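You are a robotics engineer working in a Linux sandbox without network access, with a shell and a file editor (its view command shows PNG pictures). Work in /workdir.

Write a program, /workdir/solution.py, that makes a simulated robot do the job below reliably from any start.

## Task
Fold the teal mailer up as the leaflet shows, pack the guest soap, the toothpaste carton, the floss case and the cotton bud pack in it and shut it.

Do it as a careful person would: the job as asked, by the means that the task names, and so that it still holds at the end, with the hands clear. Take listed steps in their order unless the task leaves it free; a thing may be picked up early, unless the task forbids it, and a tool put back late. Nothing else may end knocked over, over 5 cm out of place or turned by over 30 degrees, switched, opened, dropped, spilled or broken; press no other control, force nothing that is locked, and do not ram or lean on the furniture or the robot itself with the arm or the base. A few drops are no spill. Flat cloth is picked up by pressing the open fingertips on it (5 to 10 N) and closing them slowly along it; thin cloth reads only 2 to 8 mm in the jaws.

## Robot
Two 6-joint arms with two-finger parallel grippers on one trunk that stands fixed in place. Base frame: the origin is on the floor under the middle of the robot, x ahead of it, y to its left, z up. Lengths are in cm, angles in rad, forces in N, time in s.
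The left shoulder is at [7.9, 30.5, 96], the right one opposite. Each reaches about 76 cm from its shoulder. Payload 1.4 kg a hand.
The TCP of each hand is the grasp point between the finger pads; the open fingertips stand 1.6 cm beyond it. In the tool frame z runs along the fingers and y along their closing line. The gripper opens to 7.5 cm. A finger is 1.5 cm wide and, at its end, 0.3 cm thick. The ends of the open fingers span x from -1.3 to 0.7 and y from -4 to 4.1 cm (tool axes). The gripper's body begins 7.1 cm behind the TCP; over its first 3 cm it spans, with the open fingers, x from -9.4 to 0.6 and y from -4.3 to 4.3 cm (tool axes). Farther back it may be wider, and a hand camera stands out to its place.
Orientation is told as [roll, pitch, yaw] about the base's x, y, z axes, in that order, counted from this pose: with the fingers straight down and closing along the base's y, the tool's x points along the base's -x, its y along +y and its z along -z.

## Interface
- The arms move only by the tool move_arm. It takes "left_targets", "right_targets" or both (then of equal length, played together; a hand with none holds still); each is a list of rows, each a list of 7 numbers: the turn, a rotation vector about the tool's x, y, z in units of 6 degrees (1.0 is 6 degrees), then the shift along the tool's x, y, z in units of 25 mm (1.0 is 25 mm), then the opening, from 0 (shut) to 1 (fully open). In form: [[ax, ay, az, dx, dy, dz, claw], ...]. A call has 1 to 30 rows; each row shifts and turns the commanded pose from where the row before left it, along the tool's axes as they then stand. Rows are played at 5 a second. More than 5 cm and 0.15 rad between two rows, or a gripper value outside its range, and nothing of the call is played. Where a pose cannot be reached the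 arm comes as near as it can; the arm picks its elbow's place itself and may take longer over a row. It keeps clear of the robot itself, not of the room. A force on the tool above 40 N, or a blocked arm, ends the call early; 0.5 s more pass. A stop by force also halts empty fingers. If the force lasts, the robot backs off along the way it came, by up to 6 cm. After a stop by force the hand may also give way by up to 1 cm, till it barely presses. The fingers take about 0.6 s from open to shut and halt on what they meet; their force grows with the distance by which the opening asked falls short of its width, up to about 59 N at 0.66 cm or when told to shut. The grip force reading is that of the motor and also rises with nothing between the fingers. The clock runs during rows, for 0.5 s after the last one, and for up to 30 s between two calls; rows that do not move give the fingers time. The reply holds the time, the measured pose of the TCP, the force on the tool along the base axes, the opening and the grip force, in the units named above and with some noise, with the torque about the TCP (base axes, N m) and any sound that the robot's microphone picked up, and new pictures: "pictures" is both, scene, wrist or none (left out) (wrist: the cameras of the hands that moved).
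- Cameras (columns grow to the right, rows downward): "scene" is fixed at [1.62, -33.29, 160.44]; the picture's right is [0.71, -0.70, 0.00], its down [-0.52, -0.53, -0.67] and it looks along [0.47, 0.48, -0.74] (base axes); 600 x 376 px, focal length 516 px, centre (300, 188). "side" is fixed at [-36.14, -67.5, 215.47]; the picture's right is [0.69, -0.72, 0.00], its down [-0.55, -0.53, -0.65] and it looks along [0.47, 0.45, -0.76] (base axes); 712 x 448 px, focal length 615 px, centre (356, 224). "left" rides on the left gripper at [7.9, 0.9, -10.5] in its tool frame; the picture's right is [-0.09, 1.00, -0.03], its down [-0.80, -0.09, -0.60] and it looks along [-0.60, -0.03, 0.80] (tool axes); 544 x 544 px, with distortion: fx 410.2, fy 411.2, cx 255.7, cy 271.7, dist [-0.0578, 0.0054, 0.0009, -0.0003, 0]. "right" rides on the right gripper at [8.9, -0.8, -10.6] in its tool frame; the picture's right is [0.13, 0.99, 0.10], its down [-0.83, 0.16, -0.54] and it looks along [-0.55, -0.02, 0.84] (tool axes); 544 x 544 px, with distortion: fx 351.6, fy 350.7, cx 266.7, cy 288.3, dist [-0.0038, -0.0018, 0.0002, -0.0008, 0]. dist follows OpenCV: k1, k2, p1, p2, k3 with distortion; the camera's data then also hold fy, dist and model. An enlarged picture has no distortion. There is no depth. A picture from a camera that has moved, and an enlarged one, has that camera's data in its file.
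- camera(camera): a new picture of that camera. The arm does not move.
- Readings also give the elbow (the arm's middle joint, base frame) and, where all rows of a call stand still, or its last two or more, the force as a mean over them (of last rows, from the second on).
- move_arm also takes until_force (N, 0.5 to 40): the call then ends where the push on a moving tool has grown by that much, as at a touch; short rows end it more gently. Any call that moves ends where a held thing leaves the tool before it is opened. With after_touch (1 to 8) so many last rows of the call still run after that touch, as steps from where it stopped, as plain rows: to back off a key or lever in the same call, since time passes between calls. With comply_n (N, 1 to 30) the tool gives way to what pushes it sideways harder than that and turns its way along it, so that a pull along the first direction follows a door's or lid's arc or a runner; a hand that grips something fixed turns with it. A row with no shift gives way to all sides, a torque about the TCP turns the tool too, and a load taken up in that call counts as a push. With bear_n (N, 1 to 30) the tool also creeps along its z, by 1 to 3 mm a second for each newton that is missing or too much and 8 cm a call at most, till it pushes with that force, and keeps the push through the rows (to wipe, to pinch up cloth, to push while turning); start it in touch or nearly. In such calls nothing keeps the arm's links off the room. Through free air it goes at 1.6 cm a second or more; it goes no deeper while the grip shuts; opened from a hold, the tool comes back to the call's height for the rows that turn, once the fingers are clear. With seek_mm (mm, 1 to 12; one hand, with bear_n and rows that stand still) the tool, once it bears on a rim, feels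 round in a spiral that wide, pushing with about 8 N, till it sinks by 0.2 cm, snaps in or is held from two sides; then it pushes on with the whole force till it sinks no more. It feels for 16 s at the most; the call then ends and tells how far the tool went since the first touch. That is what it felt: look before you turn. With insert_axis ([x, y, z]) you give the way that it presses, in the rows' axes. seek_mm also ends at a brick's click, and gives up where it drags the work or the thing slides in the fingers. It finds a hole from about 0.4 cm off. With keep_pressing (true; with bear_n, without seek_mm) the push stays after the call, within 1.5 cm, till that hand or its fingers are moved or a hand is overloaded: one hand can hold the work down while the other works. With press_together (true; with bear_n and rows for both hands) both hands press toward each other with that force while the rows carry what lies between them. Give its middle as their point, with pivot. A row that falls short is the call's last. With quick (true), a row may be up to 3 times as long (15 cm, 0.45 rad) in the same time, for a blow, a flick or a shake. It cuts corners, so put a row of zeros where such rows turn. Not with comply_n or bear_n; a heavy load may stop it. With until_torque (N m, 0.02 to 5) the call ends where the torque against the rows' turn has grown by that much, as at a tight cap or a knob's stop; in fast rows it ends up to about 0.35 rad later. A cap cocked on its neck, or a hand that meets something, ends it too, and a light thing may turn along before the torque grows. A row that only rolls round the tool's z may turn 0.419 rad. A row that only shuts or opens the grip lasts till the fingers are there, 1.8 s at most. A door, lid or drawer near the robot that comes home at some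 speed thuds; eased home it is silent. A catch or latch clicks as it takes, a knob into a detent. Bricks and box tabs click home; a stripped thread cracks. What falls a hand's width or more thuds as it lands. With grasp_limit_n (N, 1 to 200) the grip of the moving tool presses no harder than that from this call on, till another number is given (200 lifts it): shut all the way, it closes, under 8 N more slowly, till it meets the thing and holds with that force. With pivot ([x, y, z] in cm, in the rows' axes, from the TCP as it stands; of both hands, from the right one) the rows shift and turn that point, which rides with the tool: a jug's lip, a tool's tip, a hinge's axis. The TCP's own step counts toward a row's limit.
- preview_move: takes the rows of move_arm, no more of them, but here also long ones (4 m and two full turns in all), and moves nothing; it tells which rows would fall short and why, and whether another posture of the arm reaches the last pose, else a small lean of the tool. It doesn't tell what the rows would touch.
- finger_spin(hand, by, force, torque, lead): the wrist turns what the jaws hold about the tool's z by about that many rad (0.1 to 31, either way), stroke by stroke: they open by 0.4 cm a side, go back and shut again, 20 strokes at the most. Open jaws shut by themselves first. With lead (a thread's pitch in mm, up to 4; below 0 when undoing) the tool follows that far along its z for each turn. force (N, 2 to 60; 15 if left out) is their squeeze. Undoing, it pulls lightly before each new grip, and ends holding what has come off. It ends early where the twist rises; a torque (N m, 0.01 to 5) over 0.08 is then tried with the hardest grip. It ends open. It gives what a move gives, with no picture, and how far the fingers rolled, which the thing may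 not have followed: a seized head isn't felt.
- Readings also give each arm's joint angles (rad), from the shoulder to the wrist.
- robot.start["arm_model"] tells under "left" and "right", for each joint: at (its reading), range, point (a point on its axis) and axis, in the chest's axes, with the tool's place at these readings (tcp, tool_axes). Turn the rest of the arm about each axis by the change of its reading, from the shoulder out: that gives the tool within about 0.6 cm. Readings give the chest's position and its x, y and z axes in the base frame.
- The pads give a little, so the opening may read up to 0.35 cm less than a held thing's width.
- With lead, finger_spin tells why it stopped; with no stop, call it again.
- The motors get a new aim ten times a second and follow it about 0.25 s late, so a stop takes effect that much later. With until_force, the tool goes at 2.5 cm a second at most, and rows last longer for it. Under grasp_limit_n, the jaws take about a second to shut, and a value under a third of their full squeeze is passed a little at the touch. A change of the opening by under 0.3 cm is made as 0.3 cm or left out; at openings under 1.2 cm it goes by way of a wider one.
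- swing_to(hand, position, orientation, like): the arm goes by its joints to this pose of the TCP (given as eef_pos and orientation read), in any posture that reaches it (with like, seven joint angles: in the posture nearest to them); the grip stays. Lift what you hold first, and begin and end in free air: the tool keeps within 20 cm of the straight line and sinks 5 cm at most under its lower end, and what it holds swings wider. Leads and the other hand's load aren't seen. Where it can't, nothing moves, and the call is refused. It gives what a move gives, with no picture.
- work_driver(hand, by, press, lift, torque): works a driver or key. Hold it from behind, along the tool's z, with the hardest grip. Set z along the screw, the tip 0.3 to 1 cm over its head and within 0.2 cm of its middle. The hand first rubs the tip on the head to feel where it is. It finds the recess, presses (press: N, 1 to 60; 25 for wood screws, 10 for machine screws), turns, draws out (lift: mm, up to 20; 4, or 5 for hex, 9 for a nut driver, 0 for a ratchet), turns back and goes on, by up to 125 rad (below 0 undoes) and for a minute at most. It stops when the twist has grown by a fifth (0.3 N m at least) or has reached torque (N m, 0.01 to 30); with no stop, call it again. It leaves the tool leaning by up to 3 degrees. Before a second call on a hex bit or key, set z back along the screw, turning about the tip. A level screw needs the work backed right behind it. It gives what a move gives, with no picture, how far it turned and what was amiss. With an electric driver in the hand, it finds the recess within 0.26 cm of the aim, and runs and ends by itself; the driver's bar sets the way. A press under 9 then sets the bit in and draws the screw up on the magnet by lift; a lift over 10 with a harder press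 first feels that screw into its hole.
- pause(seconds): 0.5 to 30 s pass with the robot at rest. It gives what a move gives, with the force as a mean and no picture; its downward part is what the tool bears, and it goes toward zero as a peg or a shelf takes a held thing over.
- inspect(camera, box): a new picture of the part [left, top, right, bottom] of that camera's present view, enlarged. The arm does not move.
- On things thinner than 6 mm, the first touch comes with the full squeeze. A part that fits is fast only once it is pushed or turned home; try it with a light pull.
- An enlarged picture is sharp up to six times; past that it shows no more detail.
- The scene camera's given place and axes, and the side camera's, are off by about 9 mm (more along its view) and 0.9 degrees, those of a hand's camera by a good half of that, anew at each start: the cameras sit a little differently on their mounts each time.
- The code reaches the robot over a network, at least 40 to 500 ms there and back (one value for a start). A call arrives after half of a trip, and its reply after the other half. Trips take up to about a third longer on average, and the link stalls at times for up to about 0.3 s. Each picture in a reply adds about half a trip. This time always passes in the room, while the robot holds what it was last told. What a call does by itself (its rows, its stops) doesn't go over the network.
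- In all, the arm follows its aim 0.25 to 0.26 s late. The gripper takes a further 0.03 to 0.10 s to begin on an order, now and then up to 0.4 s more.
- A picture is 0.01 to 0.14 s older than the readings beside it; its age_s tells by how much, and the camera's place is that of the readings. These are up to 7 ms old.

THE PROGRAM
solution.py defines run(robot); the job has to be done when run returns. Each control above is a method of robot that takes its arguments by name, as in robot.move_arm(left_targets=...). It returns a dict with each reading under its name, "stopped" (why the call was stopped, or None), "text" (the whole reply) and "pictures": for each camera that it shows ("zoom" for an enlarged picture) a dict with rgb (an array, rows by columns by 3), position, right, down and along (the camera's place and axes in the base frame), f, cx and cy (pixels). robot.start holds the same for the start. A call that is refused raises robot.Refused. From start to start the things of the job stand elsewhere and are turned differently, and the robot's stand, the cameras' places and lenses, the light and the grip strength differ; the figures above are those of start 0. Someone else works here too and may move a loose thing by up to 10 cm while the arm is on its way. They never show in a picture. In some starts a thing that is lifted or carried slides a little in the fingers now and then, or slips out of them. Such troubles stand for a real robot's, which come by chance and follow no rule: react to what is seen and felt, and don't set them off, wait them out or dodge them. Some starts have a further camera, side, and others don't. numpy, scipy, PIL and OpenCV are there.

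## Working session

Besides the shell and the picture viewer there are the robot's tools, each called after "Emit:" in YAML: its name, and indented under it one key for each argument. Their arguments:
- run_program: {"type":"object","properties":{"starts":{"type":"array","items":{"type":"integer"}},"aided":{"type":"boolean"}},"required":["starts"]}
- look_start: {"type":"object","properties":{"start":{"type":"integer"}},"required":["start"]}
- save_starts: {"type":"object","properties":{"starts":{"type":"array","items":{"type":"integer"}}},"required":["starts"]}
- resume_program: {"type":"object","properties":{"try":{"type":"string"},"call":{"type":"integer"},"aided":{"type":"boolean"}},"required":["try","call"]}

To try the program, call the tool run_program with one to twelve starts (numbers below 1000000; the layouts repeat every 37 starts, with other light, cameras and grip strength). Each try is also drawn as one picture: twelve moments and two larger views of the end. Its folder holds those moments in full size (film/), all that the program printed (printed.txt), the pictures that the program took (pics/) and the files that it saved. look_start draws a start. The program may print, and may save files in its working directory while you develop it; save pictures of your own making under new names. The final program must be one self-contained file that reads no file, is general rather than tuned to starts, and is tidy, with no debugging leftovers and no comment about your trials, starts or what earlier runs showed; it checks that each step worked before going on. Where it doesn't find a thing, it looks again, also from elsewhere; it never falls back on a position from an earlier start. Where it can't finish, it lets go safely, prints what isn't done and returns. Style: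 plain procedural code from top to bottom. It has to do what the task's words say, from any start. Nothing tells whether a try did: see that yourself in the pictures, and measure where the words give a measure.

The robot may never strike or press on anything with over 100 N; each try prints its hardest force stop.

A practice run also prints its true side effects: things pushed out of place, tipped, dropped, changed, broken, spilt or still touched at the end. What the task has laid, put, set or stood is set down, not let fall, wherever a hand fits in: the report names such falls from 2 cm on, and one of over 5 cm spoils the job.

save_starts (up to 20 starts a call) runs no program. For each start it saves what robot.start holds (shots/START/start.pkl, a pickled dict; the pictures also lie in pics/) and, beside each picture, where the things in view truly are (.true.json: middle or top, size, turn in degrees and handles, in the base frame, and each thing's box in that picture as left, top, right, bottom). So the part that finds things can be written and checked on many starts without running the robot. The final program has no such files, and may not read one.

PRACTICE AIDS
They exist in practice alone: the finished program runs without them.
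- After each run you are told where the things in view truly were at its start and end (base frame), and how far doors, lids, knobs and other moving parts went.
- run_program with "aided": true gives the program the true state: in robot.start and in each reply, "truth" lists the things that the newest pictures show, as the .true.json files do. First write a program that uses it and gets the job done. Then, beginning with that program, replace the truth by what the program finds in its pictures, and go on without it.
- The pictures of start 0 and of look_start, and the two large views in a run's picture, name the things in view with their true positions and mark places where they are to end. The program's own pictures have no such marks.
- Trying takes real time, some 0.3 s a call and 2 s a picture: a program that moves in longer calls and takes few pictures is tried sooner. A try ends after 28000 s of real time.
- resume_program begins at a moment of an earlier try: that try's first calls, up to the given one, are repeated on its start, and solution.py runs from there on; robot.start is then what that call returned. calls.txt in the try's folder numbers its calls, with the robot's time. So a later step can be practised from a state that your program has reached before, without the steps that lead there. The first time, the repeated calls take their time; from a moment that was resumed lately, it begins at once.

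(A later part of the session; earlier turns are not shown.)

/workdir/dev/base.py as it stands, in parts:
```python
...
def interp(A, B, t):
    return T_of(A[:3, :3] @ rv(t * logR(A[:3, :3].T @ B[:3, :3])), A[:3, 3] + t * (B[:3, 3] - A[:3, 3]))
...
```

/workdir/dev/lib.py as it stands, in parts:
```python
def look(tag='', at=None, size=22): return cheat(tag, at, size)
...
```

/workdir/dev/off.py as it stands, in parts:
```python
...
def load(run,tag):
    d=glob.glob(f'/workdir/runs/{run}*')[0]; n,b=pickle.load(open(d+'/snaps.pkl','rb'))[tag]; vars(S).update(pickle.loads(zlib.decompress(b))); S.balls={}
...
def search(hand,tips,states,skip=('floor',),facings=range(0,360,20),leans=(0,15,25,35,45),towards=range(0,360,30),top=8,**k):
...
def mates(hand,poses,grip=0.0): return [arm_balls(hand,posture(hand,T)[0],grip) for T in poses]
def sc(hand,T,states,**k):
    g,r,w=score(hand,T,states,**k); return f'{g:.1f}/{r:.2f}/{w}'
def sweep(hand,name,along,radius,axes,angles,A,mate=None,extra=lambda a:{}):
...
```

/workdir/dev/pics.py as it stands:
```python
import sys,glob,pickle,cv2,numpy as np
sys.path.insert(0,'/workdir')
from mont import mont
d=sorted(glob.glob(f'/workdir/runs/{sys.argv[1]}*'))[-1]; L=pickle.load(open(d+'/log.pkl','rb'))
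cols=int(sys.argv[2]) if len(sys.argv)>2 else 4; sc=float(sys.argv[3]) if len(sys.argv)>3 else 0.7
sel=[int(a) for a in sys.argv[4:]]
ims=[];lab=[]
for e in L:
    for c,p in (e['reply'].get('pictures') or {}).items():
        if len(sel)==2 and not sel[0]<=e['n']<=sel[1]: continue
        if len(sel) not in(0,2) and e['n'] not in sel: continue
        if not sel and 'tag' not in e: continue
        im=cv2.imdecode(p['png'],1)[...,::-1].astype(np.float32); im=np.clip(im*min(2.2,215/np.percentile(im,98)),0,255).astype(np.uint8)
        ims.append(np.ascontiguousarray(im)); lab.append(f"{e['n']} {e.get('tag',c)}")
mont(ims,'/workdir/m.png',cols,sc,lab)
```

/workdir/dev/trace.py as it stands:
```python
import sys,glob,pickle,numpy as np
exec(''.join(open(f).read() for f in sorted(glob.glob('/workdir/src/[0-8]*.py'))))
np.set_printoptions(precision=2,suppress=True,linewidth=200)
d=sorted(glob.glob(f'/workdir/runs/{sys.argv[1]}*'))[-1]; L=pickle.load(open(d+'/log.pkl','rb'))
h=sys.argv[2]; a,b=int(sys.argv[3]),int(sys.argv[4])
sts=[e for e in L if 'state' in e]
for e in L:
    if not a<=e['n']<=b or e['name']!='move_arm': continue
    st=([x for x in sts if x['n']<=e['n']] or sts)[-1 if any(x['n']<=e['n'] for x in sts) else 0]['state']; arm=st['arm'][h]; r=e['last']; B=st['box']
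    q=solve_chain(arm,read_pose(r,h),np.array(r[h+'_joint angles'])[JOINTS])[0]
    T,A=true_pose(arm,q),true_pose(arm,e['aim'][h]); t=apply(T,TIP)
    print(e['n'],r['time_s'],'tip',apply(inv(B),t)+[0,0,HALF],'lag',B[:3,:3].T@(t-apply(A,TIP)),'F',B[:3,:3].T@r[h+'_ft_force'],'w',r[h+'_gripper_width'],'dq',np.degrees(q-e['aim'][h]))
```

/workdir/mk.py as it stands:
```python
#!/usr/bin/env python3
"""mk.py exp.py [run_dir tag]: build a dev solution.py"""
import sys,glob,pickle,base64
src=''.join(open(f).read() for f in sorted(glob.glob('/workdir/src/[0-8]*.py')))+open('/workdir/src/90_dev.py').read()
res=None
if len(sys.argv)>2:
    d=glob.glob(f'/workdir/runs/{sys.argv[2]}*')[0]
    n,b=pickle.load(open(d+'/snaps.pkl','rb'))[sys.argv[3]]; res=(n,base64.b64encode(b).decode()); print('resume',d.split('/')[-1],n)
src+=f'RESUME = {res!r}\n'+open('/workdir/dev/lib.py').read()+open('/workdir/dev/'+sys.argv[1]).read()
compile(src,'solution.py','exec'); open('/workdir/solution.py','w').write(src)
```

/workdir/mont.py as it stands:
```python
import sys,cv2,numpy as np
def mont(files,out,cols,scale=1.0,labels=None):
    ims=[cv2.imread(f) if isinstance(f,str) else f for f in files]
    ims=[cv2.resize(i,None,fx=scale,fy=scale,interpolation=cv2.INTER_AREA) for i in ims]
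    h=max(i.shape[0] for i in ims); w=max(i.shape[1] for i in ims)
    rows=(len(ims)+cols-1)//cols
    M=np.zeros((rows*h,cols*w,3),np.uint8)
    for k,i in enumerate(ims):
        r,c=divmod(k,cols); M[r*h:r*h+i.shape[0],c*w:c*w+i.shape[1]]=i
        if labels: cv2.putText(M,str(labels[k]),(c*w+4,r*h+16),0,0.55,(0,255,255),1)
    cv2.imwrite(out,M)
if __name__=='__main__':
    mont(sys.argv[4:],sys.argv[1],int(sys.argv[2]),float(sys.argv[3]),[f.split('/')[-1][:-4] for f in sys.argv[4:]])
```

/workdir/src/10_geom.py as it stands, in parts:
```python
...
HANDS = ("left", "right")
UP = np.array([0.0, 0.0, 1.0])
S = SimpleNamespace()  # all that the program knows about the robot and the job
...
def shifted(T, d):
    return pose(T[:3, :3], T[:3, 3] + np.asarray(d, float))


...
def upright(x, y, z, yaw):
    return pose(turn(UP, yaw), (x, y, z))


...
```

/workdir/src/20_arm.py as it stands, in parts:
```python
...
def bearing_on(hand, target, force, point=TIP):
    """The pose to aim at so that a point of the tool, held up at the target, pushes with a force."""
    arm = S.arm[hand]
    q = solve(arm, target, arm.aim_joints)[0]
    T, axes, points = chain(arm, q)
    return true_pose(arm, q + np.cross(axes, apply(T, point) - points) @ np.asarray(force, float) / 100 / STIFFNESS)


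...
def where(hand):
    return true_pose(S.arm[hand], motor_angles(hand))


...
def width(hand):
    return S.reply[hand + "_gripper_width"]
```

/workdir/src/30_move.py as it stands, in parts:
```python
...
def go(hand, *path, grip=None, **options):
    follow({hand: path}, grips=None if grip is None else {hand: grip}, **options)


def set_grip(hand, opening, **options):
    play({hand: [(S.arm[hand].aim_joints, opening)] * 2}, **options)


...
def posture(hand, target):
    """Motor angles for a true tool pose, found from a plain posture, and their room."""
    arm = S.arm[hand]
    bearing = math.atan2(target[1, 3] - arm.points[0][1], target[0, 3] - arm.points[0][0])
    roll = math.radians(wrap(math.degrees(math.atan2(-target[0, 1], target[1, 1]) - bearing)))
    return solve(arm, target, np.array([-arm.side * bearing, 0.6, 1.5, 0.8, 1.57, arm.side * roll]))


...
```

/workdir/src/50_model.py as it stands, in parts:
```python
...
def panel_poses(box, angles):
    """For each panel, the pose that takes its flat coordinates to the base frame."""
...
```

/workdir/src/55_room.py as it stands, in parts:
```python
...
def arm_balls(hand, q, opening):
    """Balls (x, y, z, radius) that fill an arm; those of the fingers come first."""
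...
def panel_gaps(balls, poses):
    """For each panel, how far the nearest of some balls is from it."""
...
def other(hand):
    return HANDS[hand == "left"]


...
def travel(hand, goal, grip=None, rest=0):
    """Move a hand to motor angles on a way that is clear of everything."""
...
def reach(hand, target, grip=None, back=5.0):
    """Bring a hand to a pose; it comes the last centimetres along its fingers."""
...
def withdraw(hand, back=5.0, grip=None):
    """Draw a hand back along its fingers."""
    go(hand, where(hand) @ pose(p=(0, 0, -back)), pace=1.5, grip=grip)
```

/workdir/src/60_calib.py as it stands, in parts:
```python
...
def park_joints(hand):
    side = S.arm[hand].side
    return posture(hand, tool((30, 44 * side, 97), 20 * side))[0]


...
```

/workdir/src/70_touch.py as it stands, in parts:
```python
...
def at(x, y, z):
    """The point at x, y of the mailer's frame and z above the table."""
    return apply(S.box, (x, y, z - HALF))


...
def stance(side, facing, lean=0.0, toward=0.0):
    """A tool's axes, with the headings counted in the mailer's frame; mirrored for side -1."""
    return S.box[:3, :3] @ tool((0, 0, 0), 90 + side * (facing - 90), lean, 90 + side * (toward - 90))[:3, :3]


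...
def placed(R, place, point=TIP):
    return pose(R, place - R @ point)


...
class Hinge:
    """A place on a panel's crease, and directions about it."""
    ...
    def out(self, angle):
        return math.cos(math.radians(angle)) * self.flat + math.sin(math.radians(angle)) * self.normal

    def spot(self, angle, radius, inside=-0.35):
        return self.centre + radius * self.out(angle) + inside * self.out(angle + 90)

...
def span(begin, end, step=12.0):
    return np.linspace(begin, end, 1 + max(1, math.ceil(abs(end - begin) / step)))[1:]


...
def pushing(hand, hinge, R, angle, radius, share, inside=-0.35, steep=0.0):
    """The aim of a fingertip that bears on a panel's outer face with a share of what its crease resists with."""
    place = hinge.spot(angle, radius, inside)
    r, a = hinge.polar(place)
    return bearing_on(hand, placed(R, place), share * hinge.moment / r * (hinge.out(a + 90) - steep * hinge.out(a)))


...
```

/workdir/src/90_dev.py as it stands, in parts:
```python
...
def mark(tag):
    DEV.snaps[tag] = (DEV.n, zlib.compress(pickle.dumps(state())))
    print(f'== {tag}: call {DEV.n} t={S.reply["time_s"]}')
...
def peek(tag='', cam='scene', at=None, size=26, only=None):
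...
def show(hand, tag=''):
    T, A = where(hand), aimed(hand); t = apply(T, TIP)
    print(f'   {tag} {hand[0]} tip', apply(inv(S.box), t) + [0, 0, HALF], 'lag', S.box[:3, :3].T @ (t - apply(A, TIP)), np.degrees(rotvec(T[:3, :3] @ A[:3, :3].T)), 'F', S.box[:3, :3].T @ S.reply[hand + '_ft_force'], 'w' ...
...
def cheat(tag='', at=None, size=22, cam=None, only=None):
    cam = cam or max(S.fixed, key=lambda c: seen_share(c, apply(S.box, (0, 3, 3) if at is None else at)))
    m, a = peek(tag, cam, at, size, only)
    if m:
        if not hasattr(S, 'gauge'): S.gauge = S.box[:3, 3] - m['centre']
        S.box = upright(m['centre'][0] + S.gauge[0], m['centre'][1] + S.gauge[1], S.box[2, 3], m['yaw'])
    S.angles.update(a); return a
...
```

Emit:
resume_program:
  try: "049_start12"
  call: 417
  aided: true

```text
start 12: the program ran to its end; ended at 834 s after 41 calls; force stops 0; side effects: none; picture: runs/052_start12/film.png
truly, at the start (base frame, cm): teal mailer middle [43.4, -0.2, 73.6], turned -156.0 degrees; guest soap middle [31.8, -34.0, 74.5], turned 145.0 degrees; teal mailer inside top [43.6, -0.6, 73.8], turned -156.0 degrees; toothpaste carton middle [44.9, 27.2, 74.5], turned 177.0 degrees; floss case middle [40.2, -30.4, 74.3], turned -172.0 degrees; cotton bud pack middle [28.5, 38.1, 74.4], turned 172.0 degrees; teal mailer right front ear middle [28.3, 2.8, 73.6], turned to -0.0 degrees (shut 90.0, open 0.0); teal mailer front wall middle [39.8, 8.0, 73.6], turned to 0.0 degrees (shut 90.0, open 0.0); teal mailer right back ear middle [35.4, -13.3, 73.6], turned to 0.0 degrees (shut 90.0, open 0.0); teal mailer right wall top middle [28.0, -6.9, 73.6], turned to 0.0 degrees (shut 90.0, open 0.0); teal mailer right outer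 wall middle [31.1, -5.6, 73.6], turned to -0.0 degrees (shut 90.0, open 0.0); teal mailer right inner wall middle [25.0, -8.3, 73.6], turned to 0.0 degrees (shut 90.0, open 0.0); teal mailer right lid wing middle [40.1, -21.1, 73.6], turned to 0.0 degrees (shut 90.0, open 0.0); teal mailer back wall middle [47.0, -8.4, 73.6], turned to -0.0 degrees (shut 90.0, open 0.0); teal mailer left front ear middle [51.4, 13.0, 73.6], turned to -0.0 degrees (shut 90.0, open 0.0); teal mailer lid middle [50.5, -16.4, 73.6], turned to -0.0 degrees (shut 90.0, open 0.0)
truly, at the end (base frame, cm): teal mailer middle [26.2, 0.4, 73.6], turned -92.0 degrees; guest soap middle [31.8, -34.0, 74.5], turned 145.0 degrees; toothpaste carton middle [45.0, 26.8, 74.5], turned 177.0 degrees; floss case middle [40.2, -30.3, 74.3], turned -173.0 degrees; cotton bud pack middle [28.5, 38.1, 74.4], turned 172.0 degrees; teal mailer left lid wing middle [33.7, 11.2, 85.6], turned to 32.8 degrees (shut 90.0, open 0.0); teal mailer right lid wing middle [32.8, -11.0, 85.6], turned to 32.9 degrees (shut 90.0, open 0.0); teal mailer left wall top middle [26.6, 10.4, 79.8], turned to 80.4 degrees (shut 90.0, open 0.0); teal mailer left outer wall middle [26.6, 10.8, 76.7], turned to 89.6 degrees (shut 90.0, open 0.0); teal mailer right wall top middle [25.8, -9.6, 79.8], turned to 80.9 degrees (shut 90.0, open 0.0); teal mailer left back ear middle [29.8, 10.3, 76.5], turned to 89.5 degrees (shut 90.0, open 0.0); teal mailer left inner wall middle [26.5, 10.1, 76.8], turned to 98.8 degrees (shut 90.0, open 0.0); teal mailer left front ear middle [23.3, 10.6, 76.6], turned to 89.5 degrees (shut 90.0, open 0.0); teal mailer right outer wall middle [25.7, -9.9, 76.7], turned to 89.6 degrees (shut 90.0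, open 0.0); teal mailer right inner wall middle [25.8, -9.2, 76.8], turned to 98.3 degrees (shut 90.0, open 0.0); teal mailer tuck flap middle [35.1, 0.1, 92.5], turned to 58.0 degrees (shut 90.0, open 0.0)
truly, parts that move: teal mailer right front ear turns from 90 (shut) to 0 (open) degrees: -0 at the start, -0 to 89.5 on the way, 89.5 at the end; teal mailer front wall turns from 90 (shut) to 0 (open) degrees: 0 at the start, 0 to 89.5 on the way, 89.5 at the end; teal mailer right back ear turns from 90 (shut) to 0 (open) degrees: 0 at the start, 0 to 0 on the way, 0 at the end; teal mailer right wall top turns from 90 (shut) to 0 (open) degrees: 0 at the start, 0 to 80.9 on the way, 80.9 at the end; teal mailer right outer wall turns from 90 (shut) to 0 (open) degrees: -0 at the start, -0 to 89.6 on the way, 89.6 at the end; teal mailer right inner wall turns from 90 (shut) to 0 (open) degrees: 0 at the start, 0 to 98.4 on the way, 98.3 at the end; teal mailer right lid wing turns from 90 (shut) to 0 (open) degrees: 0 at the start, -0.6 to 66.3 on the way, 32.9 at the end; teal mailer back wall turns from 90 (shut) to 0 (open) degrees: -0 at the start, -0 to 91.3 on the way, 90.4 at the end
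w 0.24
[422] held ([41.7, -0.4, 73.6], -93.0, 0) back=91.0 flap=64.0 lid=-16.7
[426] 90 ([36.4, 1.0, 74.3], -94.0, 6) flap=77.2 lid=-28.0 Rwing=42.5
    r tip [11.27  9.25 12.78] lag [ 1.31  0.69 -1.1 ] [-2.99 -0.5  -2.11] F [ 3.42  2.65 -0.5 ] w 0.0
[428] over ([36.0, 2.0, 74.9], -92.0, 12) flap=78.3 lid=-23.6 Rwing=66.3
    r tip [ 9.55 12.29 12.57] lag [ 1.58  0.21 -0.85] [-2.02  1.39 -2.66] F [ 3.75 -1.27  1.  ] w 0.0
    l tip [-3.63 11.57 17.32] lag [-1.51  1.08  2.02] [ 0.68 -3.09  3.21] F [-3.34  0.98  2.1 ] w 0.24
[431] folded ([33.5, 1.5, 75.6], -97.0, 16) flap=81.7 lid=-24.7 Rwing=33.0
[435] free ([33.7, 1.7, 73.6], -99.0, 0) flap=57.9
w 0.24
[441] held ([32.6, 1.8, 73.6], -100.0, 0) back=91.3 flap=65.7 lid=-13.2
[445] 90 ([28.5, 1.2, 73.6], -96.0, 0) flap=77.5 Lwing=38.6 lid=-28.1
    l tip [-11.07   8.32  12.65] lag [-1.22  1.14 -0.99] [ 2.48 -2.36  1.59] F [-2.9   1.81 -1.3 ] w 0.0
[447] over ([27.8, 0.0, 74.2], -97.0, 5) flap=79.7 Lwing=65.8 lid=-24.9
    l tip [-9.3  11.33 12.67] lag [-1.63  0.52 -0.88] [1.96 1.21 3.33] F [-5.26 -0.65  0.9 ] w 0.0
    r tip [ 3.83  9.97 17.68] lag [1.67 0.65 1.47] [-2.81 -2.29 -2.62] F [3.39 1.12 2.7 ] w 0.24
[450] folded ([26.3, 0.5, 74.2], -92.0, 5) flap=81.3 Lwing=32.9 lid=-28.2
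[454] free ([26.2, 0.4, 73.6], -92.0, 0) flap=58.0 lid=-24.4
[458] end ([26.2, 0.4, 73.6], -92.0, 0) 
== wings: call 458 t=834.3
```

```bash
cd /workdir; cat > /tmp/w2.py <<'E'
exec(open('/workdir/dev/off.py').read())
load('049','sides'); A=dict(S.angles)
print(np.round(S.arm['left'].limits,2).T)
for x in (43.3,42,41,40):
  S.box=upright(x,0,S.box[2,3],-90)
  for hand in HANDS:
    side=-S.arm[hand].side; S.angles=dict(A); h=Hinge(hand+' wing',18.0); out=[]
    for f in (90,110,130,150,180):
        for l in (35,45,55,65,75):
            for t in (160,170,180,190,200):
                T=placed(stance(side,f,l,t),h.spot(0,4.2,-1.6)); q,room=posture(hand,T)
                if room<0.05: continue
                g=panel_gaps(arm_balls(hand,q,0),panel_poses(S.box,S.angles)); out.append((round(min(min(g.values()),1.1),1),round(room,2),f,l,t,np.round(q,1)))
    out.sort(key=lambda o:o[:2],reverse=True); print(x,hand,*out[:3],sep='\n   ')
E
python3 /tmp/w2.py | sed 's/np.float64//g'
```

```text
[[-2.58 -1.54  0.03 -1.54  0.03 -2.06]
 [ 3.02  2.06  3.05  1.54  3.11  2.06]]
43.3
   left
   ((0.9), (0.18), 150, 75, 180, array([-0. ,  1.2,  0.9,  1.1,  0.2, -1. ]))
   ((0.8), (0.18), 130, 75, 180, array([-0. ,  1.3,  0.8,  1.2,  0.2, -0.7]))
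   ((0.7), (0.35), 150, 65, 180, array([ 0. ,  1.1,  1. ,  1.1,  0.4, -1. ]))
43.3
   right
   ((0.8), (0.19), 150, 75, 180, array([-0. ,  1.1,  1.1,  1. ,  0.2, -1.1]))
   ((0.7), (0.19), 130, 75, 180, array([-0. ,  1.1,  1. ,  1. ,  0.2, -0.7]))
   ((0.6), (0.37), 130, 65, 180, array([ 0. ,  1.1,  1. ,  1. ,  0.4, -0.6]))
42
   left
   ((0.9), (0.18), 150, 75, 180, array([-0. ,  1.1,  1.1,  1.1,  0.2, -1. ]))
   ((0.8), (0.18), 130, 75, 180, array([-0. ,  1.2,  0.9,  1.1,  0.2, -0.7]))
   ((0.7), (0.35), 150, 65, 180, array([ 0. ,  1. ,  1.1,  1. ,  0.4, -1. ]))
42
   right
   ((0.8), (0.19), 150, 75, 180, array([-0. ,  1. ,  1.2,  0.9,  0.2, -1.1]))
   ((0.7), (0.19), 130, 75, 180, array([-0. ,  1.1,  1.1,  1. ,  0.2, -0.7]))
   ((0.6), (0.37), 130, 65, 180, array([ 0. ,  1. ,  1.1,  0.9,  0.4, -0.6]))
41
   left
   ((0.9), (0.18), 150, 75, 180, array([-0. ,  1. ,  1.2,  1. ,  0.2, -1. ]))
   ((0.8), (0.18), 130, 75, 180, array([-0. ,  1.1,  1. ,  1.1,  0.2, -0.7]))
   ((0.7), (0.35), 150, 65, 180, array([ 0. ,  1. ,  1.2,  1. ,  0.4, -1. ]))
41
   right
   ((0.8), (0.19), 150, 75, 180, array([-0. ,  1. ,  1.3,  0.9,  0.2, -1.1]))
   ((0.8), (0.07), 150, 65, 190, array([ 0. ,  1.2,  0.8,  1.5,  0.4, -1.2]))
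   ((0.7), (0.19), 130, 75, 180, array([-0. ,  1. ,  1.2,  0.9,  0.2, -0.7]))
40
   left
   ((0.9), (0.18), 150, 75, 180, array([-0. ,  1. ,  1.2,  1. ,  0.2, -1. ]))
   ((0.8), (0.18), 130, 75, 180, array([-0. ,  1.1,  1.1,  1. ,  0.2, -0.7]))
   ((0.7), (0.35), 150, 65, 180, array([ 0. ,  0.9,  1.3,  1. ,  0.4, -1. ]))
40
   right
   ((0.8), (0.19), 150, 75, 180, array([-0. ,  0.9,  1.4,  0.8,  0.2, -1.1]))
   ((0.8), (0.14), 150, 65, 190, array([ 0. ,  1.1,  0.9,  1.4,  0.4, -1.2]))
   ((0.7), (0.19), 130, 75, 180, array([-0. ,  1. ,  1.3,  0.9,  0.2, -0.7]))
```

```bash
cd /workdir; cat > /tmp/w3.py <<'E'
exec(open('/workdir/dev/off.py').read())
load('049','sides'); A=dict(S.angles)
B=dict(A); B['left wing']=B['right wing']=95
B2=dict(B,lid=-5)
for tip,st in (((-5,0),(80,35,55)),((-4,-1),(80,35,55)),((-4,-0.5),(70,38,60)),((-3,0),(70,38,60)),((-3,0),(60,36,60)),((-3,-1),(60,32,60))):
    print(tip,st,sc('left',placed(stance(1,*st),at(*tip,0.45)),[B]),sc('left',placed(stance(1,*st),at(*tip,0.45)),[B2]))
S.angles=dict(A); T=placed(stance(1,70,38,60),at(-4,-0.5,0.45)); S.arm['left'].aim_joints=posture('left',T)[0]
M=mates('left',[T,bearing_on('left',T,-14*UP)]); hand='right'; side=1
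for a0,a1 in (((150,60,178),(40,62,130)),((150,60,178),(70,62,130)),((150,60,178),(100,65,135)),((150,60,178),(130,70,140)),((130,60,178),(60,60,135))):
    print(a0,a1,end=' '); sweep(hand,hand+' wing',18.0,4.2,lambda a: stance(side,*[np.interp(a,(40,165),p) for p in zip(a0,a1)]),(0,40,80,110,140,165),A,M)
E
python3 /tmp/w3.py | sed 's/np.float64//g'
```

```text
(-5, 0) (80, 35, 55) -0.3/1.07/left wing -0.4/1.07/flap
(-4, -1) (80, 35, 55) -0.8/1.04/left wing -1.1/1.04/left wing
(-4, -0.5) (70, 38, 60) -0.0/1.01/left wing -0.7/1.01/left wing
(-3, 0) (70, 38, 60) 0.5/1.06/left wing 0.3/1.06/left wing
(-3, 0) (60, 36, 60) 0.9/1.10/front 0.9/1.10/front
(-3, -1) (60, 32, 60) 0.7/1.15/front 0.7/1.15/front
(150, 60, 178) (40, 62, 130) 0:3.6lid/0.5/-0.5 40:3.6lid/0.5/0.1 80:3.6lid/0.6/0.3 110:3.4lid/0.8/0.4 140:2.5lid/0.8/0.3 165:1.2lid/0.7/0.2
(150, 60, 178) (70, 62, 130) 0:3.6lid/0.5/-0.5 40:3.6lid/0.5/0.1 80:3.6lid/0.6/0.3 110:3.0flap/0.8/0.3 140:2.2flap/0.8/0.3 165:1.2lid/0.8/0.2
(150, 60, 178) (100, 65, 135) 0:3.6lid/0.5/-0.5 40:3.6lid/0.5/0.1 80:3.7lid/0.6/0.2 110:2.8flap/0.8/0.2 140:1.3flap/0.8/0.3 165:0.2flap/0.8/0.2
(150, 60, 178) (130, 70, 140) 0:3.6lid/0.5/-0.5 40:3.6lid/0.5/0.1 80:3.8lid/0.5/0.2 110:3.0flap/0.7/0.2 140:1.6flap/0.8/0.3 165:0.5flap/0.7/0.4
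(130, 60, 178) (60, 60, 135) 0:3.7lid/0.5/-0.3 40:3.6lid/0.5/0.2 80:3.6lid/0.6/0.3 110:3.3lid/0.8/0.3 140:2.5lid/0.9/0.3 165:1.1lid/0.8/0.2
```

```bash
cd /workdir; cat > /tmp/w4.py <<'E'
exec(open('/workdir/dev/off.py').read())
load('049','sides'); A=dict(S.angles)
B=dict(A); B['left wing']=B['right wing']=98
B2=dict(B,lid=-5)
hand='right';side=1;h=Hinge('right wing',18)
M=mates(hand,[placed(stance(side,*[np.interp(a,(40,165),p) for p in zip((140,60,180),(60,60,133))]),h.spot(a,4.2,-0.6)) for a in (110,165)])
search('left',[(-3,-1,0.45),(-1,0,0.45),(-4,0,0.45)],[B,B2],facings=range(-20,121,20),leans=(0,10,20,28,35),towards=range(0,151,15),mate=M,top=12)
E
python3 /tmp/w4.py | sed 's/np.float64//g'
```

```text
(1.3, 1.21, 'front', (-1, 0, 0.45), 80, 35, 75)
(1.1, 1.18, 'front', (-1, 0, 0.45), 60, 35, 60)
(0.9, 1.17, 'front', (-3, -1, 0.45), 0, 20, 60)
(0.8, 1.22, 'front', (-4, 0, 0.45), 80, 35, 90)
(0.8, 1.21, 'front', (-1, 0, 0.45), 100, 35, 90)
(0.8, 1.2, 'front', (-1, 0, 0.45), 80, 35, 90)
(0.8, 1.13, 'flap', (-4, 0, 0.45), 0, 20, 75)
(0.8, 0.9, 'flap', (-4, 0, 0.45), 120, 35, 120)
(0.7, 1.28, 'flap', (-3, -1, 0.45), 60, 28, 75)
(0.7, 1.23, 'front', (-1, 0, 0.45), 40, 28, 75)
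(0.7, 1.23, 'front', (-3, -1, 0.45), 40, 28, 60)
(0.7, 1.05, 'mate', (-4, 0, 0.45), 0, 20, 90)
```

```bash
cd /workdir; cat > dev/x35.py <<'E'
def hold_front(hand):
    side = S.arm[hand].side
    T = placed(stance(side, 0, 20, 0), at(-3 * side, -5.9, 2.5))
    reach(hand, T, 0.35, 6); set_grip(hand, 0.0, grasp_limit_n=25); print('w', width(hand))
    T = where(hand)
    go(hand, bearing_on(hand, T, -12 * UP), pace=0.7, rest=1)
def fold_wing(hand, top):
    name, side = hand + ' wing', -S.arm[hand].side
    hinge, angle = Hinge(name, 18.0), S.angles[name]
    def axes(a): return stance(side, *[np.interp(a, (40, 165), pair) for pair in ((135, 60), (60, 60), (180, 133))])
    def aim(a, share): return pushing(hand, hinge, axes(a), a, 4.3, share, -0.6)
    reach(hand, placed(axes(angle), hinge.spot(angle, 4.3, -2.2)), 0.0, 3)
    go(hand, aim(angle - 5, 0), *[aim(a, 1.1) for a in span(angle, 90)], pace=0.7, rest=1); look('90', (0, 5, 10), 16); show(hand)
    go(hand, *[aim(a, 1.1) for a in span(90, top)], pace=0.7, rest=4); look('over', (0, 5, 10), 16); show(hand); show(other(hand))
    go(hand, *[aim(a, 0) for a in span(top, 62)], pace=1.2)
    withdraw(hand, 5)
def main(robot):
    for hand in ('right', 'left'):
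        o = other(hand)
        hold_front(o); look('held', (0, 5, 10), 16)
        fold_wing(hand, 160 if hand == 'right' else 178); look('folded', (0, 5, 10), 16)
        travel(hand, park_joints(hand))
        go(o, where(o)); set_grip(o, 0.35, grasp_limit_n=200); withdraw(o, 6); look('free', (0, 5, 10), 16)
        travel(o, park_joints(o))
    look('end'); mark('wings')
E
./mk.py x35.py 049 sides
```

```text
resume 049_start12 417
```

Emit:
resume_program:
  try: "049_start12"
  call: 417
  aided: true

```text
start 12: the program ran to its end; ended at 799 s after 25 calls; force stops 0; side effects: kit box front is still touched; picture: runs/053_start12/film.png
truly, at the start (base frame, cm): teal mailer middle [43.4, -0.2, 73.6], turned -156.0 degrees; guest soap middle [31.8, -34.0, 74.5], turned 145.0 degrees; teal mailer inside top [43.6, -0.6, 73.8], turned -156.0 degrees; toothpaste carton middle [44.9, 27.2, 74.5], turned 177.0 degrees; floss case middle [40.2, -30.4, 74.3], turned -172.0 degrees; cotton bud pack middle [28.5, 38.1, 74.4], turned 172.0 degrees; teal mailer right front ear middle [28.3, 2.8, 73.6], turned to -0.0 degrees (shut 90.0, open 0.0); teal mailer front wall middle [39.8, 8.0, 73.6], turned to 0.0 degrees (shut 90.0, open 0.0); teal mailer right back ear middle [35.4, -13.3, 73.6], turned to 0.0 degrees (shut 90.0, open 0.0); teal mailer right wall top middle [28.0, -6.9, 73.6], turned to 0.0 degrees (shut 90.0, open 0.0); teal mailer right outer wall middle [31.1, -5.6, 73.6], turned to -0.0 degrees (shut 90.0, open 0.0); teal mailer right inner wall middle [25.0, -8.3, 73.6], turned to 0.0 degrees (shut 90.0, open 0.0); teal mailer right lid wing middle [40.1, -21.1, 73.6], turned to 0.0 degrees (shut 90.0, open 0.0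); teal mailer back wall middle [47.0, -8.4, 73.6], turned to -0.0 degrees (shut 90.0, open 0.0); teal mailer left front ear middle [51.4, 13.0, 73.6], turned to -0.0 degrees (shut 90.0, open 0.0); teal mailer lid middle [50.5, -16.4, 73.6], turned to -0.0 degrees (shut 90.0, open 0.0)
truly, at the end (base frame, cm): teal mailer middle [42.9, 0.0, 73.7], turned -92.0 degrees; guest soap middle [31.8, -34.0, 74.5], turned 145.0 degrees; teal mailer inside top [43.3, -0.1, 73.8], turned -92.0 degrees; toothpaste carton middle [45.0, 26.8, 74.5], turned 177.0 degrees; floss case middle [40.2, -30.3, 74.3], turned -173.0 degrees; cotton bud pack middle [28.5, 38.1, 74.4], turned 172.0 degrees; teal mailer front wall middle [37.0, 0.2, 76.7], turned to 90.1 degrees (shut 90.0, open 0.0); teal mailer right front ear middle [39.2, -9.9, 76.6], turned to 89.5 degrees (shut 90.0, open 0.0); teal mailer right inner wall middle [42.5, -9.7, 76.9], turned to 98.3 degrees (shut 90.0, open 0.0); teal mailer right outer wall middle [42.5, -10.4, 76.7], turned to 89.6 degrees (shut 90.0, open 0.0); teal mailer right wall top middle [42.5, -10.1, 79.8], turned to 80.9 degrees (shut 90.0, open 0.0); teal mailer back wall middle [48.7, -0.3, 76.8], turned to 90.7 degrees (shut 90.0, open 0.0); teal mailer left front ear middle [40.0, 10.1, 76.6], turned to 89.5 degrees (shut 90.0, open 0.0); teal mailer left inner wall middle [43.2, 9.6, 76.9], turned to 98.8 degrees (shut 90.0, open 0.0); teal mailer left wall top middle [43.2, 10.0, 79.8], turned to 80.4 degrees (shut 90.0, open 0.0); teal mailer left outer wall middle [43.3, 10.3, 76.7], turned to 89.6 degrees (shut 90.0, open 0.0)
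truly, parts that move: teal mailer right front ear turns from 90 (shut) to 0 (open) degrees: -0 at the start, -0 to 89.5 on the way, 89.5 at the end; teal mailer front wall turns from 90 (shut) to 0 (open) degrees: 0 at the start, 0 to 91.3 on the way, 90.1 at the end; teal mailer right back ear turns from 90 (shut) to 0 (open) degrees: 0 at the start, 0 to 0 on the way, 0 at the end; teal mailer right wall top turns from 90 (shut) to 0 (open) degrees: 0 at the start, 0 to 80.9 on the way, 80.9 at the end; teal mailer right outer wall turns from 90 (shut) to 0 (open) degrees: -0 at the start, -0 to 89.6 on the way, 89.6 at the end; teal mailer right inner wall turns from 90 (shut) to 0 (open) degrees: 0 at the start, 0 to 98.3 on the way, 98.3 at the end; teal mailer right lid wing turns from 90 (shut) to 0 (open) degrees: 0 at the start, -0.6 to 46.3 on the way, 46.3 at the end; teal mailer back wall turns from 90 (shut) to 0 (open) degrees: -0 at the start, -0 to 91.3 on the way, 90.7 at the end
w 0.24
[422] held ([42.8, -0.6, 73.6], -93.0, 0) back=89.3
[426] 90 ([42.8, -0.6, 73.8], -93.0, 2) back=91.3 front=91.3 lid=-10.7
    r tip [10.68  5.38 13.24] lag [ 1.72  1.67 -0.62] [-3.35 -2.56 -3.59] F [ 3.75  2.9  -0.8 ] w 0.0
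[428] over ([43.4, 0.4, 73.8], -88.0, 1) flap=53.8 front=90.4 lid=-13.0
    r tip [ 9.59  7.17 12.76] lag [ 2.54  1.22 -0.16] [-2.8  -1.04 -4.75] F [4.85 1.33 0.8 ] w 0.0
    l tip [-3.02 -6.15  2.38] lag [1.8  2.16 2.92] [-3.88 -3.73  2.14] F [-2.24 -1.12 13.4 ] w 0.27
[431] folded ([42.8, 0.0, 73.6], -92.0, 0) lid=-18.4
[436] free ([42.8, 0.0, 73.6], -92.0, 0) 
w 0.24
[442] held ([42.9, 0.0, 73.7], -92.0, 0) 
Traceback (most recent call last):
  File "solution.py", line 1204, in run
    main(robot)
    ~~~~^^^^^^^
  File "solution.py", line 1275, in main
    fold_wing(hand, 160 if hand == 'right' else 178); look('folded', (0, 5, 10), 16)
    ~~~~~~~~~^^^^^^^^^^^^^^^^^^^^^^^^^^^^^^^^^^^^^^^
  File "solution.py", line 1266, in fold_wing
    reach(hand, placed(axes(angle), hinge.spot(angle, 4.3, -2.2)), 0.0, 3)
    ~~~~~^^^^^^^^^^^^^^^^^^^^^^^^^^^^^^^^^^^^^^^^^^^^^^^^^^^^^^^^^^^^^^^^^
  File "solution.py", line 581, in reach
    raise Failed(f"the {hand} hand cannot reach {np.round(target[:3, 3], 1)}")
<run_path>.Failed: the left hand cannot reach [54.1 14.5 85.4]
```

```bash
cd /workdir; python3 dev/pics.py 053 3 0.7; python3 dev/trace.py 053 right 422 431
```

```text
423 763.1 tip [16.14 10.35 12.6 ] lag [ 0.18 -0.37  0.15] F [ 0.73 -0.46  0.1 ] w 0.0 dq [-0.06 -1.45  2.01 -0.8   0.71  0.6 ]
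424 764.3 tip [13.5  10.55 11.01] lag [ 0.15 -0.17  0.07] F [ 0.57  4.34 -0.7 ] w 0.0 dq [-0.07 -1.15  1.77 -1.24  0.47  0.5 ]
425 769.1 tip [10.56  5.77 13.24] lag [ 1.72  1.67 -0.62] F [ 3.75  2.9  -0.8 ] w 0.0 dq [-1.5  -0.21  0.24 -1.32  4.13 -1.16]
427 773.2 tip [ 7.9   8.52 12.76] lag [ 2.42  1.44 -0.16] F [4.71 1.75 0.8 ] w 0.0 dq [-1.87 -0.84  0.46  0.52  4.03 -1.12]
429 776.0 tip [11.78  4.92 13.15] lag [ 0.03 -0.07  0.02] F [-0.29 -2.12  0.  ] w 0.0 dq [ 0.17 -1.08  1.39 -1.49  0.9   0.54]
430 777.4 tip [15.99  4.22 15.24] lag [-0.08 -0.39 -0.46] F [-0.39 -0.12 -1.  ] w 0.0 dq [ 0.21 -0.39  1.61 -1.32  0.45  0.91]
```

View /workdir/m.png

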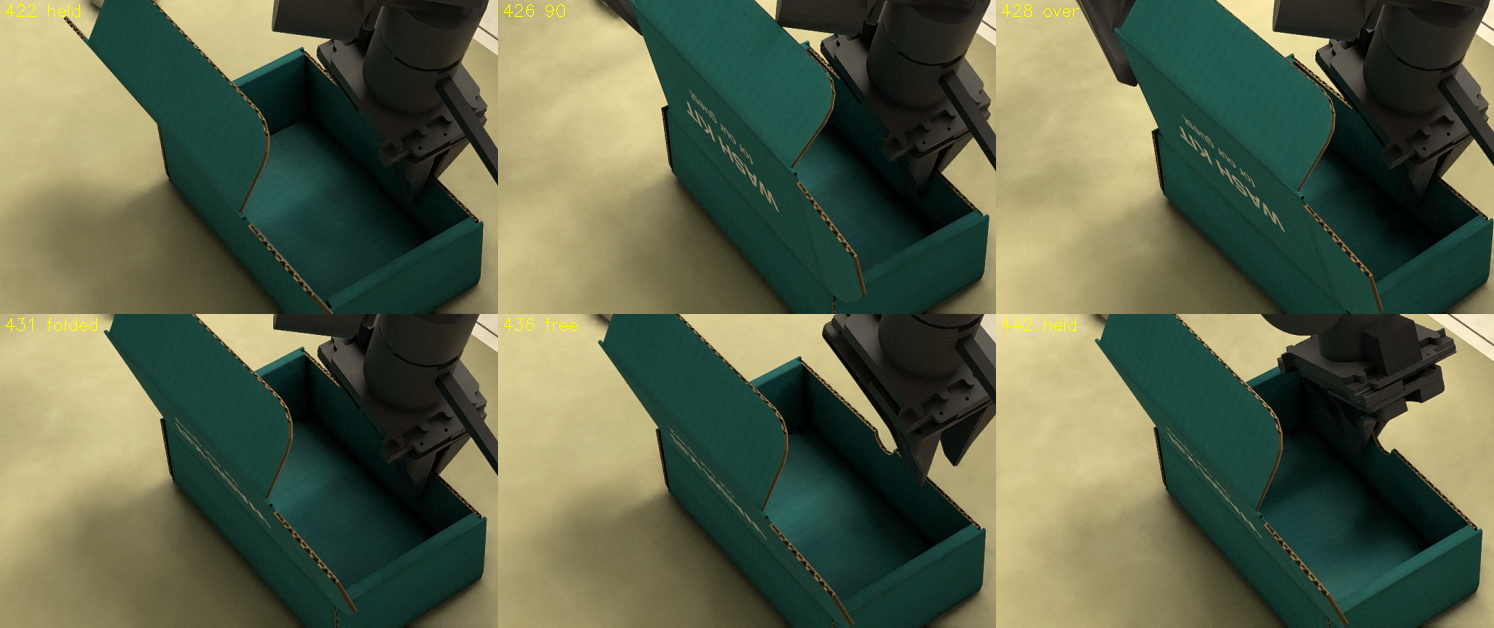

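```bash
cd /workdir; cat > dev/x35.py <<'E'
def hold_front(hand):
    side = S.arm[hand].side
    def grip(): return placed(stance(side, 0, 20, 0), at(-3 * side, -5.9, 2.0))
    reach(hand, grip(), 0.35, 6); set_grip(hand, 0.0, grasp_limit_n=30); print('w', width(hand))
    S.box = upright(41, 0, S.box[2, 3], -90)
    go(hand, shifted(grip(), 0.3 * UP), grip(), pace=0.7, rest=1)
    go(hand, bearing_on(hand, grip(), -12 * UP), pace=0.7, rest=1)
def fold_wing(hand, top):
    name, side = hand + ' wing', -S.arm[hand].side
    angle, lid = S.angles[name], S.angles['lid']
    def hinge(a):
        S.angles['lid'] = lid + np.interp(a, (angle, angle + 12, 70, 110, 160), (0, 14, 14, 4, -10)); h = Hinge(name, 17.8); S.angles['lid'] = lid
        return h
    def axes(a): return stance(side, *[np.interp(a, (40, 165), pair) for pair in ((135, 60), (60, 60), (180, 133))])
    def aim(a, share): return pushing(hand, hinge(a), axes(a), a, 4.3, share, -0.6)
    first = [aim(angle - 5, 0), *[aim(a, 1.1) for a in span(angle, 90)]]
    second = [aim(a, 1.1) for a in span(90, top)]
    third = [aim(a, 0) for a in span(top, 62)]
    reach(hand, placed(axes(angle), hinge(angle).spot(angle, 4.3, -2.2)), 0.0, 3)
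    go(hand, *first, pace=0.7, rest=1); show(hand); look('90', (0, 5, 10), 16); peek('', hand)
    go(hand, *second, pace=0.7, rest=4); show(hand); look('over', (0, 5, 10), 16); peek('', hand); show(other(hand))
    go(hand, *third, pace=1.2)
    withdraw(hand, 5)
def main(robot):
    for hand in ('right', 'left'):
        o = other(hand)
        hold_front(o); look('held', (0, 5, 10), 16)
        fold_wing(hand, 160 if hand == 'right' else 178); look('folded', (0, 5, 10), 16); cheat('', cam=hand)
        travel(hand, park_joints(hand))
        go(o, where(o)); set_grip(o, 0.35, grasp_limit_n=200); withdraw(o, 6); look('free', (0, 5, 10), 16)
        travel(o, park_joints(o))
    look('end'); mark('wings')
E
./mk.py x35.py 049 sides
```

```text
resume 049_start12 417
```

Emit:
resume_program:
  try: "049_start12"
  call: 417
  aided: true

```text
start 12: the program ran to its end; ended at 835 s after 49 calls; force stops 0; side effects: none; picture: runs/054_start12/film.png
truly, at the start (base frame, cm): teal mailer middle [43.4, -0.2, 73.6], turned -156.0 degrees; guest soap middle [31.8, -34.0, 74.5], turned 145.0 degrees; teal mailer inside top [43.6, -0.6, 73.8], turned -156.0 degrees; toothpaste carton middle [44.9, 27.2, 74.5], turned 177.0 degrees; floss case middle [40.2, -30.4, 74.3], turned -172.0 degrees; cotton bud pack middle [28.5, 38.1, 74.4], turned 172.0 degrees; teal mailer right front ear middle [28.3, 2.8, 73.6], turned to -0.0 degrees (shut 90.0, open 0.0); teal mailer front wall middle [39.8, 8.0, 73.6], turned to 0.0 degrees (shut 90.0, open 0.0); teal mailer right back ear middle [35.4, -13.3, 73.6], turned to 0.0 degrees (shut 90.0, open 0.0); teal mailer right wall top middle [28.0, -6.9, 73.6], turned to 0.0 degrees (shut 90.0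, open 0.0); teal mailer right outer wall middle [31.1, -5.6, 73.6], turned to -0.0 degrees (shut 90.0, open 0.0); teal mailer right inner wall middle [25.0, -8.3, 73.6], turned to 0.0 degrees (shut 90.0, open 0.0); teal mailer right lid wing middle [40.1, -21.1, 73.6], turned to 0.0 degrees (shut 90.0, open 0.0); teal mailer back wall middle [47.0, -8.4, 73.6], turned to -0.0 degrees (shut 90.0, open 0.0); teal mailer left front ear middle [51.4, 13.0, 73.6], turned to -0.0 degrees (shut 90.0, open 0.0); teal mailer lid middle [50.5, -16.4, 73.6], turned to -0.0 degrees (shut 90.0, open 0.0)
truly, at the end (base frame, cm): teal mailer middle [40.4, 0.0, 73.6], turned -90.0 degrees; guest soap middle [31.8, -34.0, 74.5], turned 145.0 degrees; teal mailer inside top [40.8, 0.0, 73.8], turned -90.0 degrees; toothpaste carton middle [45.0, 26.8, 74.5], turned 177.0 degrees; floss case middle [40.2, -30.3, 74.3], turned -173.0 degrees; cotton bud pack middle [28.5, 38.1, 74.4], turned 172.0 degrees; teal mailer left wall top middle [40.4, 10.0, 79.8], turned to 80.4 degrees (shut 90.0, open 0.0); teal mailer right wall top middle [40.3, -10.0, 79.8], turned to 80.9 degrees (shut 90.0, open 0.0); teal mailer right lid wing middle [46.8, -9.6, 86.0], turned to 82.1 degrees (shut 90.0, open 0.0); teal mailer left lid wing middle [46.9, 9.0, 86.0], turned to 94.0 degrees (shut 90.0, open 0.0); teal mailer right front ear middle [37.1, -10.0, 76.6], turned to 89.5 degrees (shut 90.0, open 0.0); teal mailer left outer wall middle [40.4, 10.3, 76.7], turned to 89.6 degrees (shut 90.0, open 0.0); teal mailer right outer wall middle [40.3, -10.4, 76.7], turned to 89.6 degrees (shut 90.0, open 0.0); teal mailer left inner wall middle [40.4, 9.6, 76.8], turned to 98.8 degrees (shut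 90.0, open 0.0); teal mailer right inner wall middle [40.3, -9.7, 76.8], turned to 98.3 degrees (shut 90.0, open 0.0); teal mailer right back ear middle [43.7, -10.0, 76.6], turned to 89.5 degrees (shut 90.0, open 0.0)
truly, parts that move: teal mailer right front ear turns from 90 (shut) to 0 (open) degrees: -0 at the start, -0 to 89.5 on the way, 89.5 at the end; teal mailer front wall turns from 90 (shut) to 0 (open) degrees: 0 at the start, 0 to 90.5 on the way, 89.8 at the end; teal mailer right back ear turns from 90 (shut) to 0 (open) degrees: 0 at the start, 0 to 89.5 on the way, 89.5 at the end; teal mailer right wall top turns from 90 (shut) to 0 (open) degrees: 0 at the start, 0 to 80.9 on the way, 80.9 at the end; teal mailer right outer wall turns from 90 (shut) to 0 (open) degrees: -0 at the start, -0 to 89.6 on the way, 89.6 at the end; teal mailer right inner wall turns from 90 (shut) to 0 (open) degrees: 0 at the start, 0 to 98.3 on the way, 98.3 at the end; teal mailer right lid wing turns from 90 (shut) to 0 (open) degrees: 0 at the start, -0.6 to 152.4 on the way, 82.1 at the end; teal mailer back wall turns from 90 (shut) to 0 (open) degrees: -0 at the start, -0 to 91.1 on the way, 89.2 at the end
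w 0.24
[423] held ([40.8, 0.0, 73.6], -90.0, 0) back=89.4
    r tip [ 9.46  2.6  12.86] lag [ 0.45  0.07 -0.4 ] [-0.88  0.16 -0.59] F [1.9 0.7 0. ] w 0.0
[427] 90 ([40.8, 0.0, 73.7], -90.0, 1) back=91.1 lid=-18.6
[428]  ([40.8, 0.0, 73.7], -90.0, 1) Rwing=89.5
    r tip [ 5.46  7.31 12.56] lag [-0.06 -0.5   0.32] [0.1  0.12 0.95] F [ 1.  -1.6  2. ] w 0.0
[430] over ([40.8, 0.0, 73.6], -90.0, 0) back=88.4 lid=-32.5 Rwing=152.4
[431]  ([40.8, 0.0, 73.6], -90.0, 0) 
    l tip [-3.12 -6.13  2.06] lag [2.31 2.34 2.78] [-4.92 -3.82 -0.14] F [ 0.5  0.7 12.2] w 0.24
[434] folded ([40.8, 0.0, 73.6], -90.0, 0) Rwing=82.2
[435]  ([40.8, 0.0, 73.6], -90.0, 0) 
[440] free ([40.8, 0.0, 73.6], -90.0, 0) lid=-24.7
w 0.24
[447] held ([40.4, 0.0, 73.6], -90.0, 0) 
    l tip [-9.64  3.39 12.96] lag [-0.66  0.47 -0.45] [0.57 0.12 1.36] F [-2.   1.1 -0.6] w 0.0
[451] 90 ([40.4, 0.0, 73.7], -90.0, 1) Lwing=87.8 lid=-18.0
[452]  ([40.4, 0.0, 73.7], -90.0, 1) 
    l tip [-5.32  9.18 11.75] lag [ 0.16 -0.2   0.55] [-0.89 -0.48 -0.92] F [-0.4 -2.8  1.1] w 0.0
[454] over ([40.4, 0.0, 73.6], -90.0, 0) back=87.7 front=89.8 Lwing=172.0 lid=-36.8
[455]  ([40.4, 0.0, 73.6], -90.0, 0) 
    r tip [ 3.09 -6.25  1.93] lag [-2.67  2.4   2.65] [ 5.48 -4.96  0.26] F [ 0.2  0.1 11.4] w 0.24
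[458] folded ([40.4, 0.0, 73.6], -90.0, 0) back=89.0 Lwing=94.0
[459]  ([40.4, 0.0, 73.6], -90.0, 0) 
[464] free ([40.4, 0.0, 73.6], -90.0, 0) lid=-24.7
[466] end ([40.4, 0.0, 73.6], -90.0, 0) 
== wings: call 466 t=834.6
```

```bash
cd /workdir; cat > /tmp/w5.py <<'E'
exec(open('/workdir/dev/off.py').read())
load('054','wings'); A=dict(S.angles); A['right wing']=94
way=[(-25,55),(-10,66),(0,80),(15,95),(45,108),(54,113),(62,110),(72,104)]
for st in ((90,50,0),(60,55,10),(30,60,10),(0,65,0)):
    T=placed(stance(1,*st),at(-9.95,0,6.3)); print(st,[sc('left',T,[dict(A,lid=a,flap=b)],skip=('left rim','left outer','left inner','left front ear','left back ear')) for a,b in way[::2]+[(90,90)]])
T=placed(stance(1,90,52,0),at(-9.95,0,6.3)); S.arm['left'].aim_joints=posture('left',T)[0]; M=mates('left',[T,bearing_on('left',T,-15*UP)])
for a0,a1 in (((160,60,180),(150,60,130)),((140,55,180),(170,60,110)),((160,50,180),(180,55,105)),((160,50,170),(190,55,110))):
    out=[]
    for th,ph in way:
        S.angles=dict(A,lid=th,flap=ph); h=Hinge('flap',0); R=stance(1,*[np.interp(th+ph,(60,160),p) for p in zip(a0,a1)]); T=placed(R,h.spot(ph,3.6,-0.6))
        q=posture('right',T)[0]; own=panel_gaps(arm_balls('right',q,0),panel_poses(S.box,S.angles))['flap']
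        out.append(sc('right',T,[S.angles],skip=('flap',),mate=M)+f'/{own:.1f}')
    print(a0,a1,*out)
E
python3 /tmp/w5.py | sed 's/np.float64//g'
```

```text
(90, 50, 0) ['1.7/0.63/left wing', '0.8/0.63/left wing', '0.7/0.63/left wing', '0.6/0.63/left wing', '0.4/0.63/lid']
(60, 55, 10) ['1.4/0.61/left wing', '0.7/0.61/left wing', '0.5/0.61/left wing', '0.4/0.61/left wing', '0.4/0.61/lid']
(30, 60, 10) ['1.4/0.54/left wing', '0.7/0.54/left wing', '0.5/0.54/left wing', '0.4/0.54/left wing', '0.5/0.54/lid']
(0, 65, 0) ['1.5/0.37/left wing', '0.7/0.37/left wing', '0.5/0.37/left wing', '0.4/0.37/left wing', '0.6/0.37/lid']
(160, 60, 180) (150, 60, 130) 2.9/0.54/flap*/0.2 3.2/0.56/lid/0.2 3.2/0.71/lid/0.2 3.0/0.80/lid/0.2 2.2/0.52/lid/0.3 1.6/0.50/lid/0.3 1.4/0.48/lid/0.3 -0.2/0.46/front/0.2
(140, 55, 180) (170, 60, 110) 3.4/0.58/lid/0.1 3.4/0.63/lid/0.2 3.3/0.81/lid/0.3 3.0/0.78/lid/0.3 2.8/0.63/lid/0.3 2.5/0.66/lid/0.3 1.9/0.64/front/0.3 -0.1/0.63/front/0.3
(160, 50, 180) (180, 55, 105) 3.3/0.55/lid/0.2 3.3/0.72/lid/0.3 3.2/0.90/lid/0.3 3.2/0.84/lid/0.3 2.9/0.74/lid/0.4 2.7/0.77/lid/0.3 2.0/0.76/front/0.3 0.0/0.74/front/0.3
(160, 50, 170) (190, 55, 110) 3.3/0.81/lid/0.2 3.3/0.83/lid/0.3 3.2/1.01/lid/0.3 3.1/0.82/lid/0.3 3.0/0.69/lid/0.3 2.7/0.70/lid/0.2 2.1/0.69/front/0.2 0.1/0.67/front/0.2
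```

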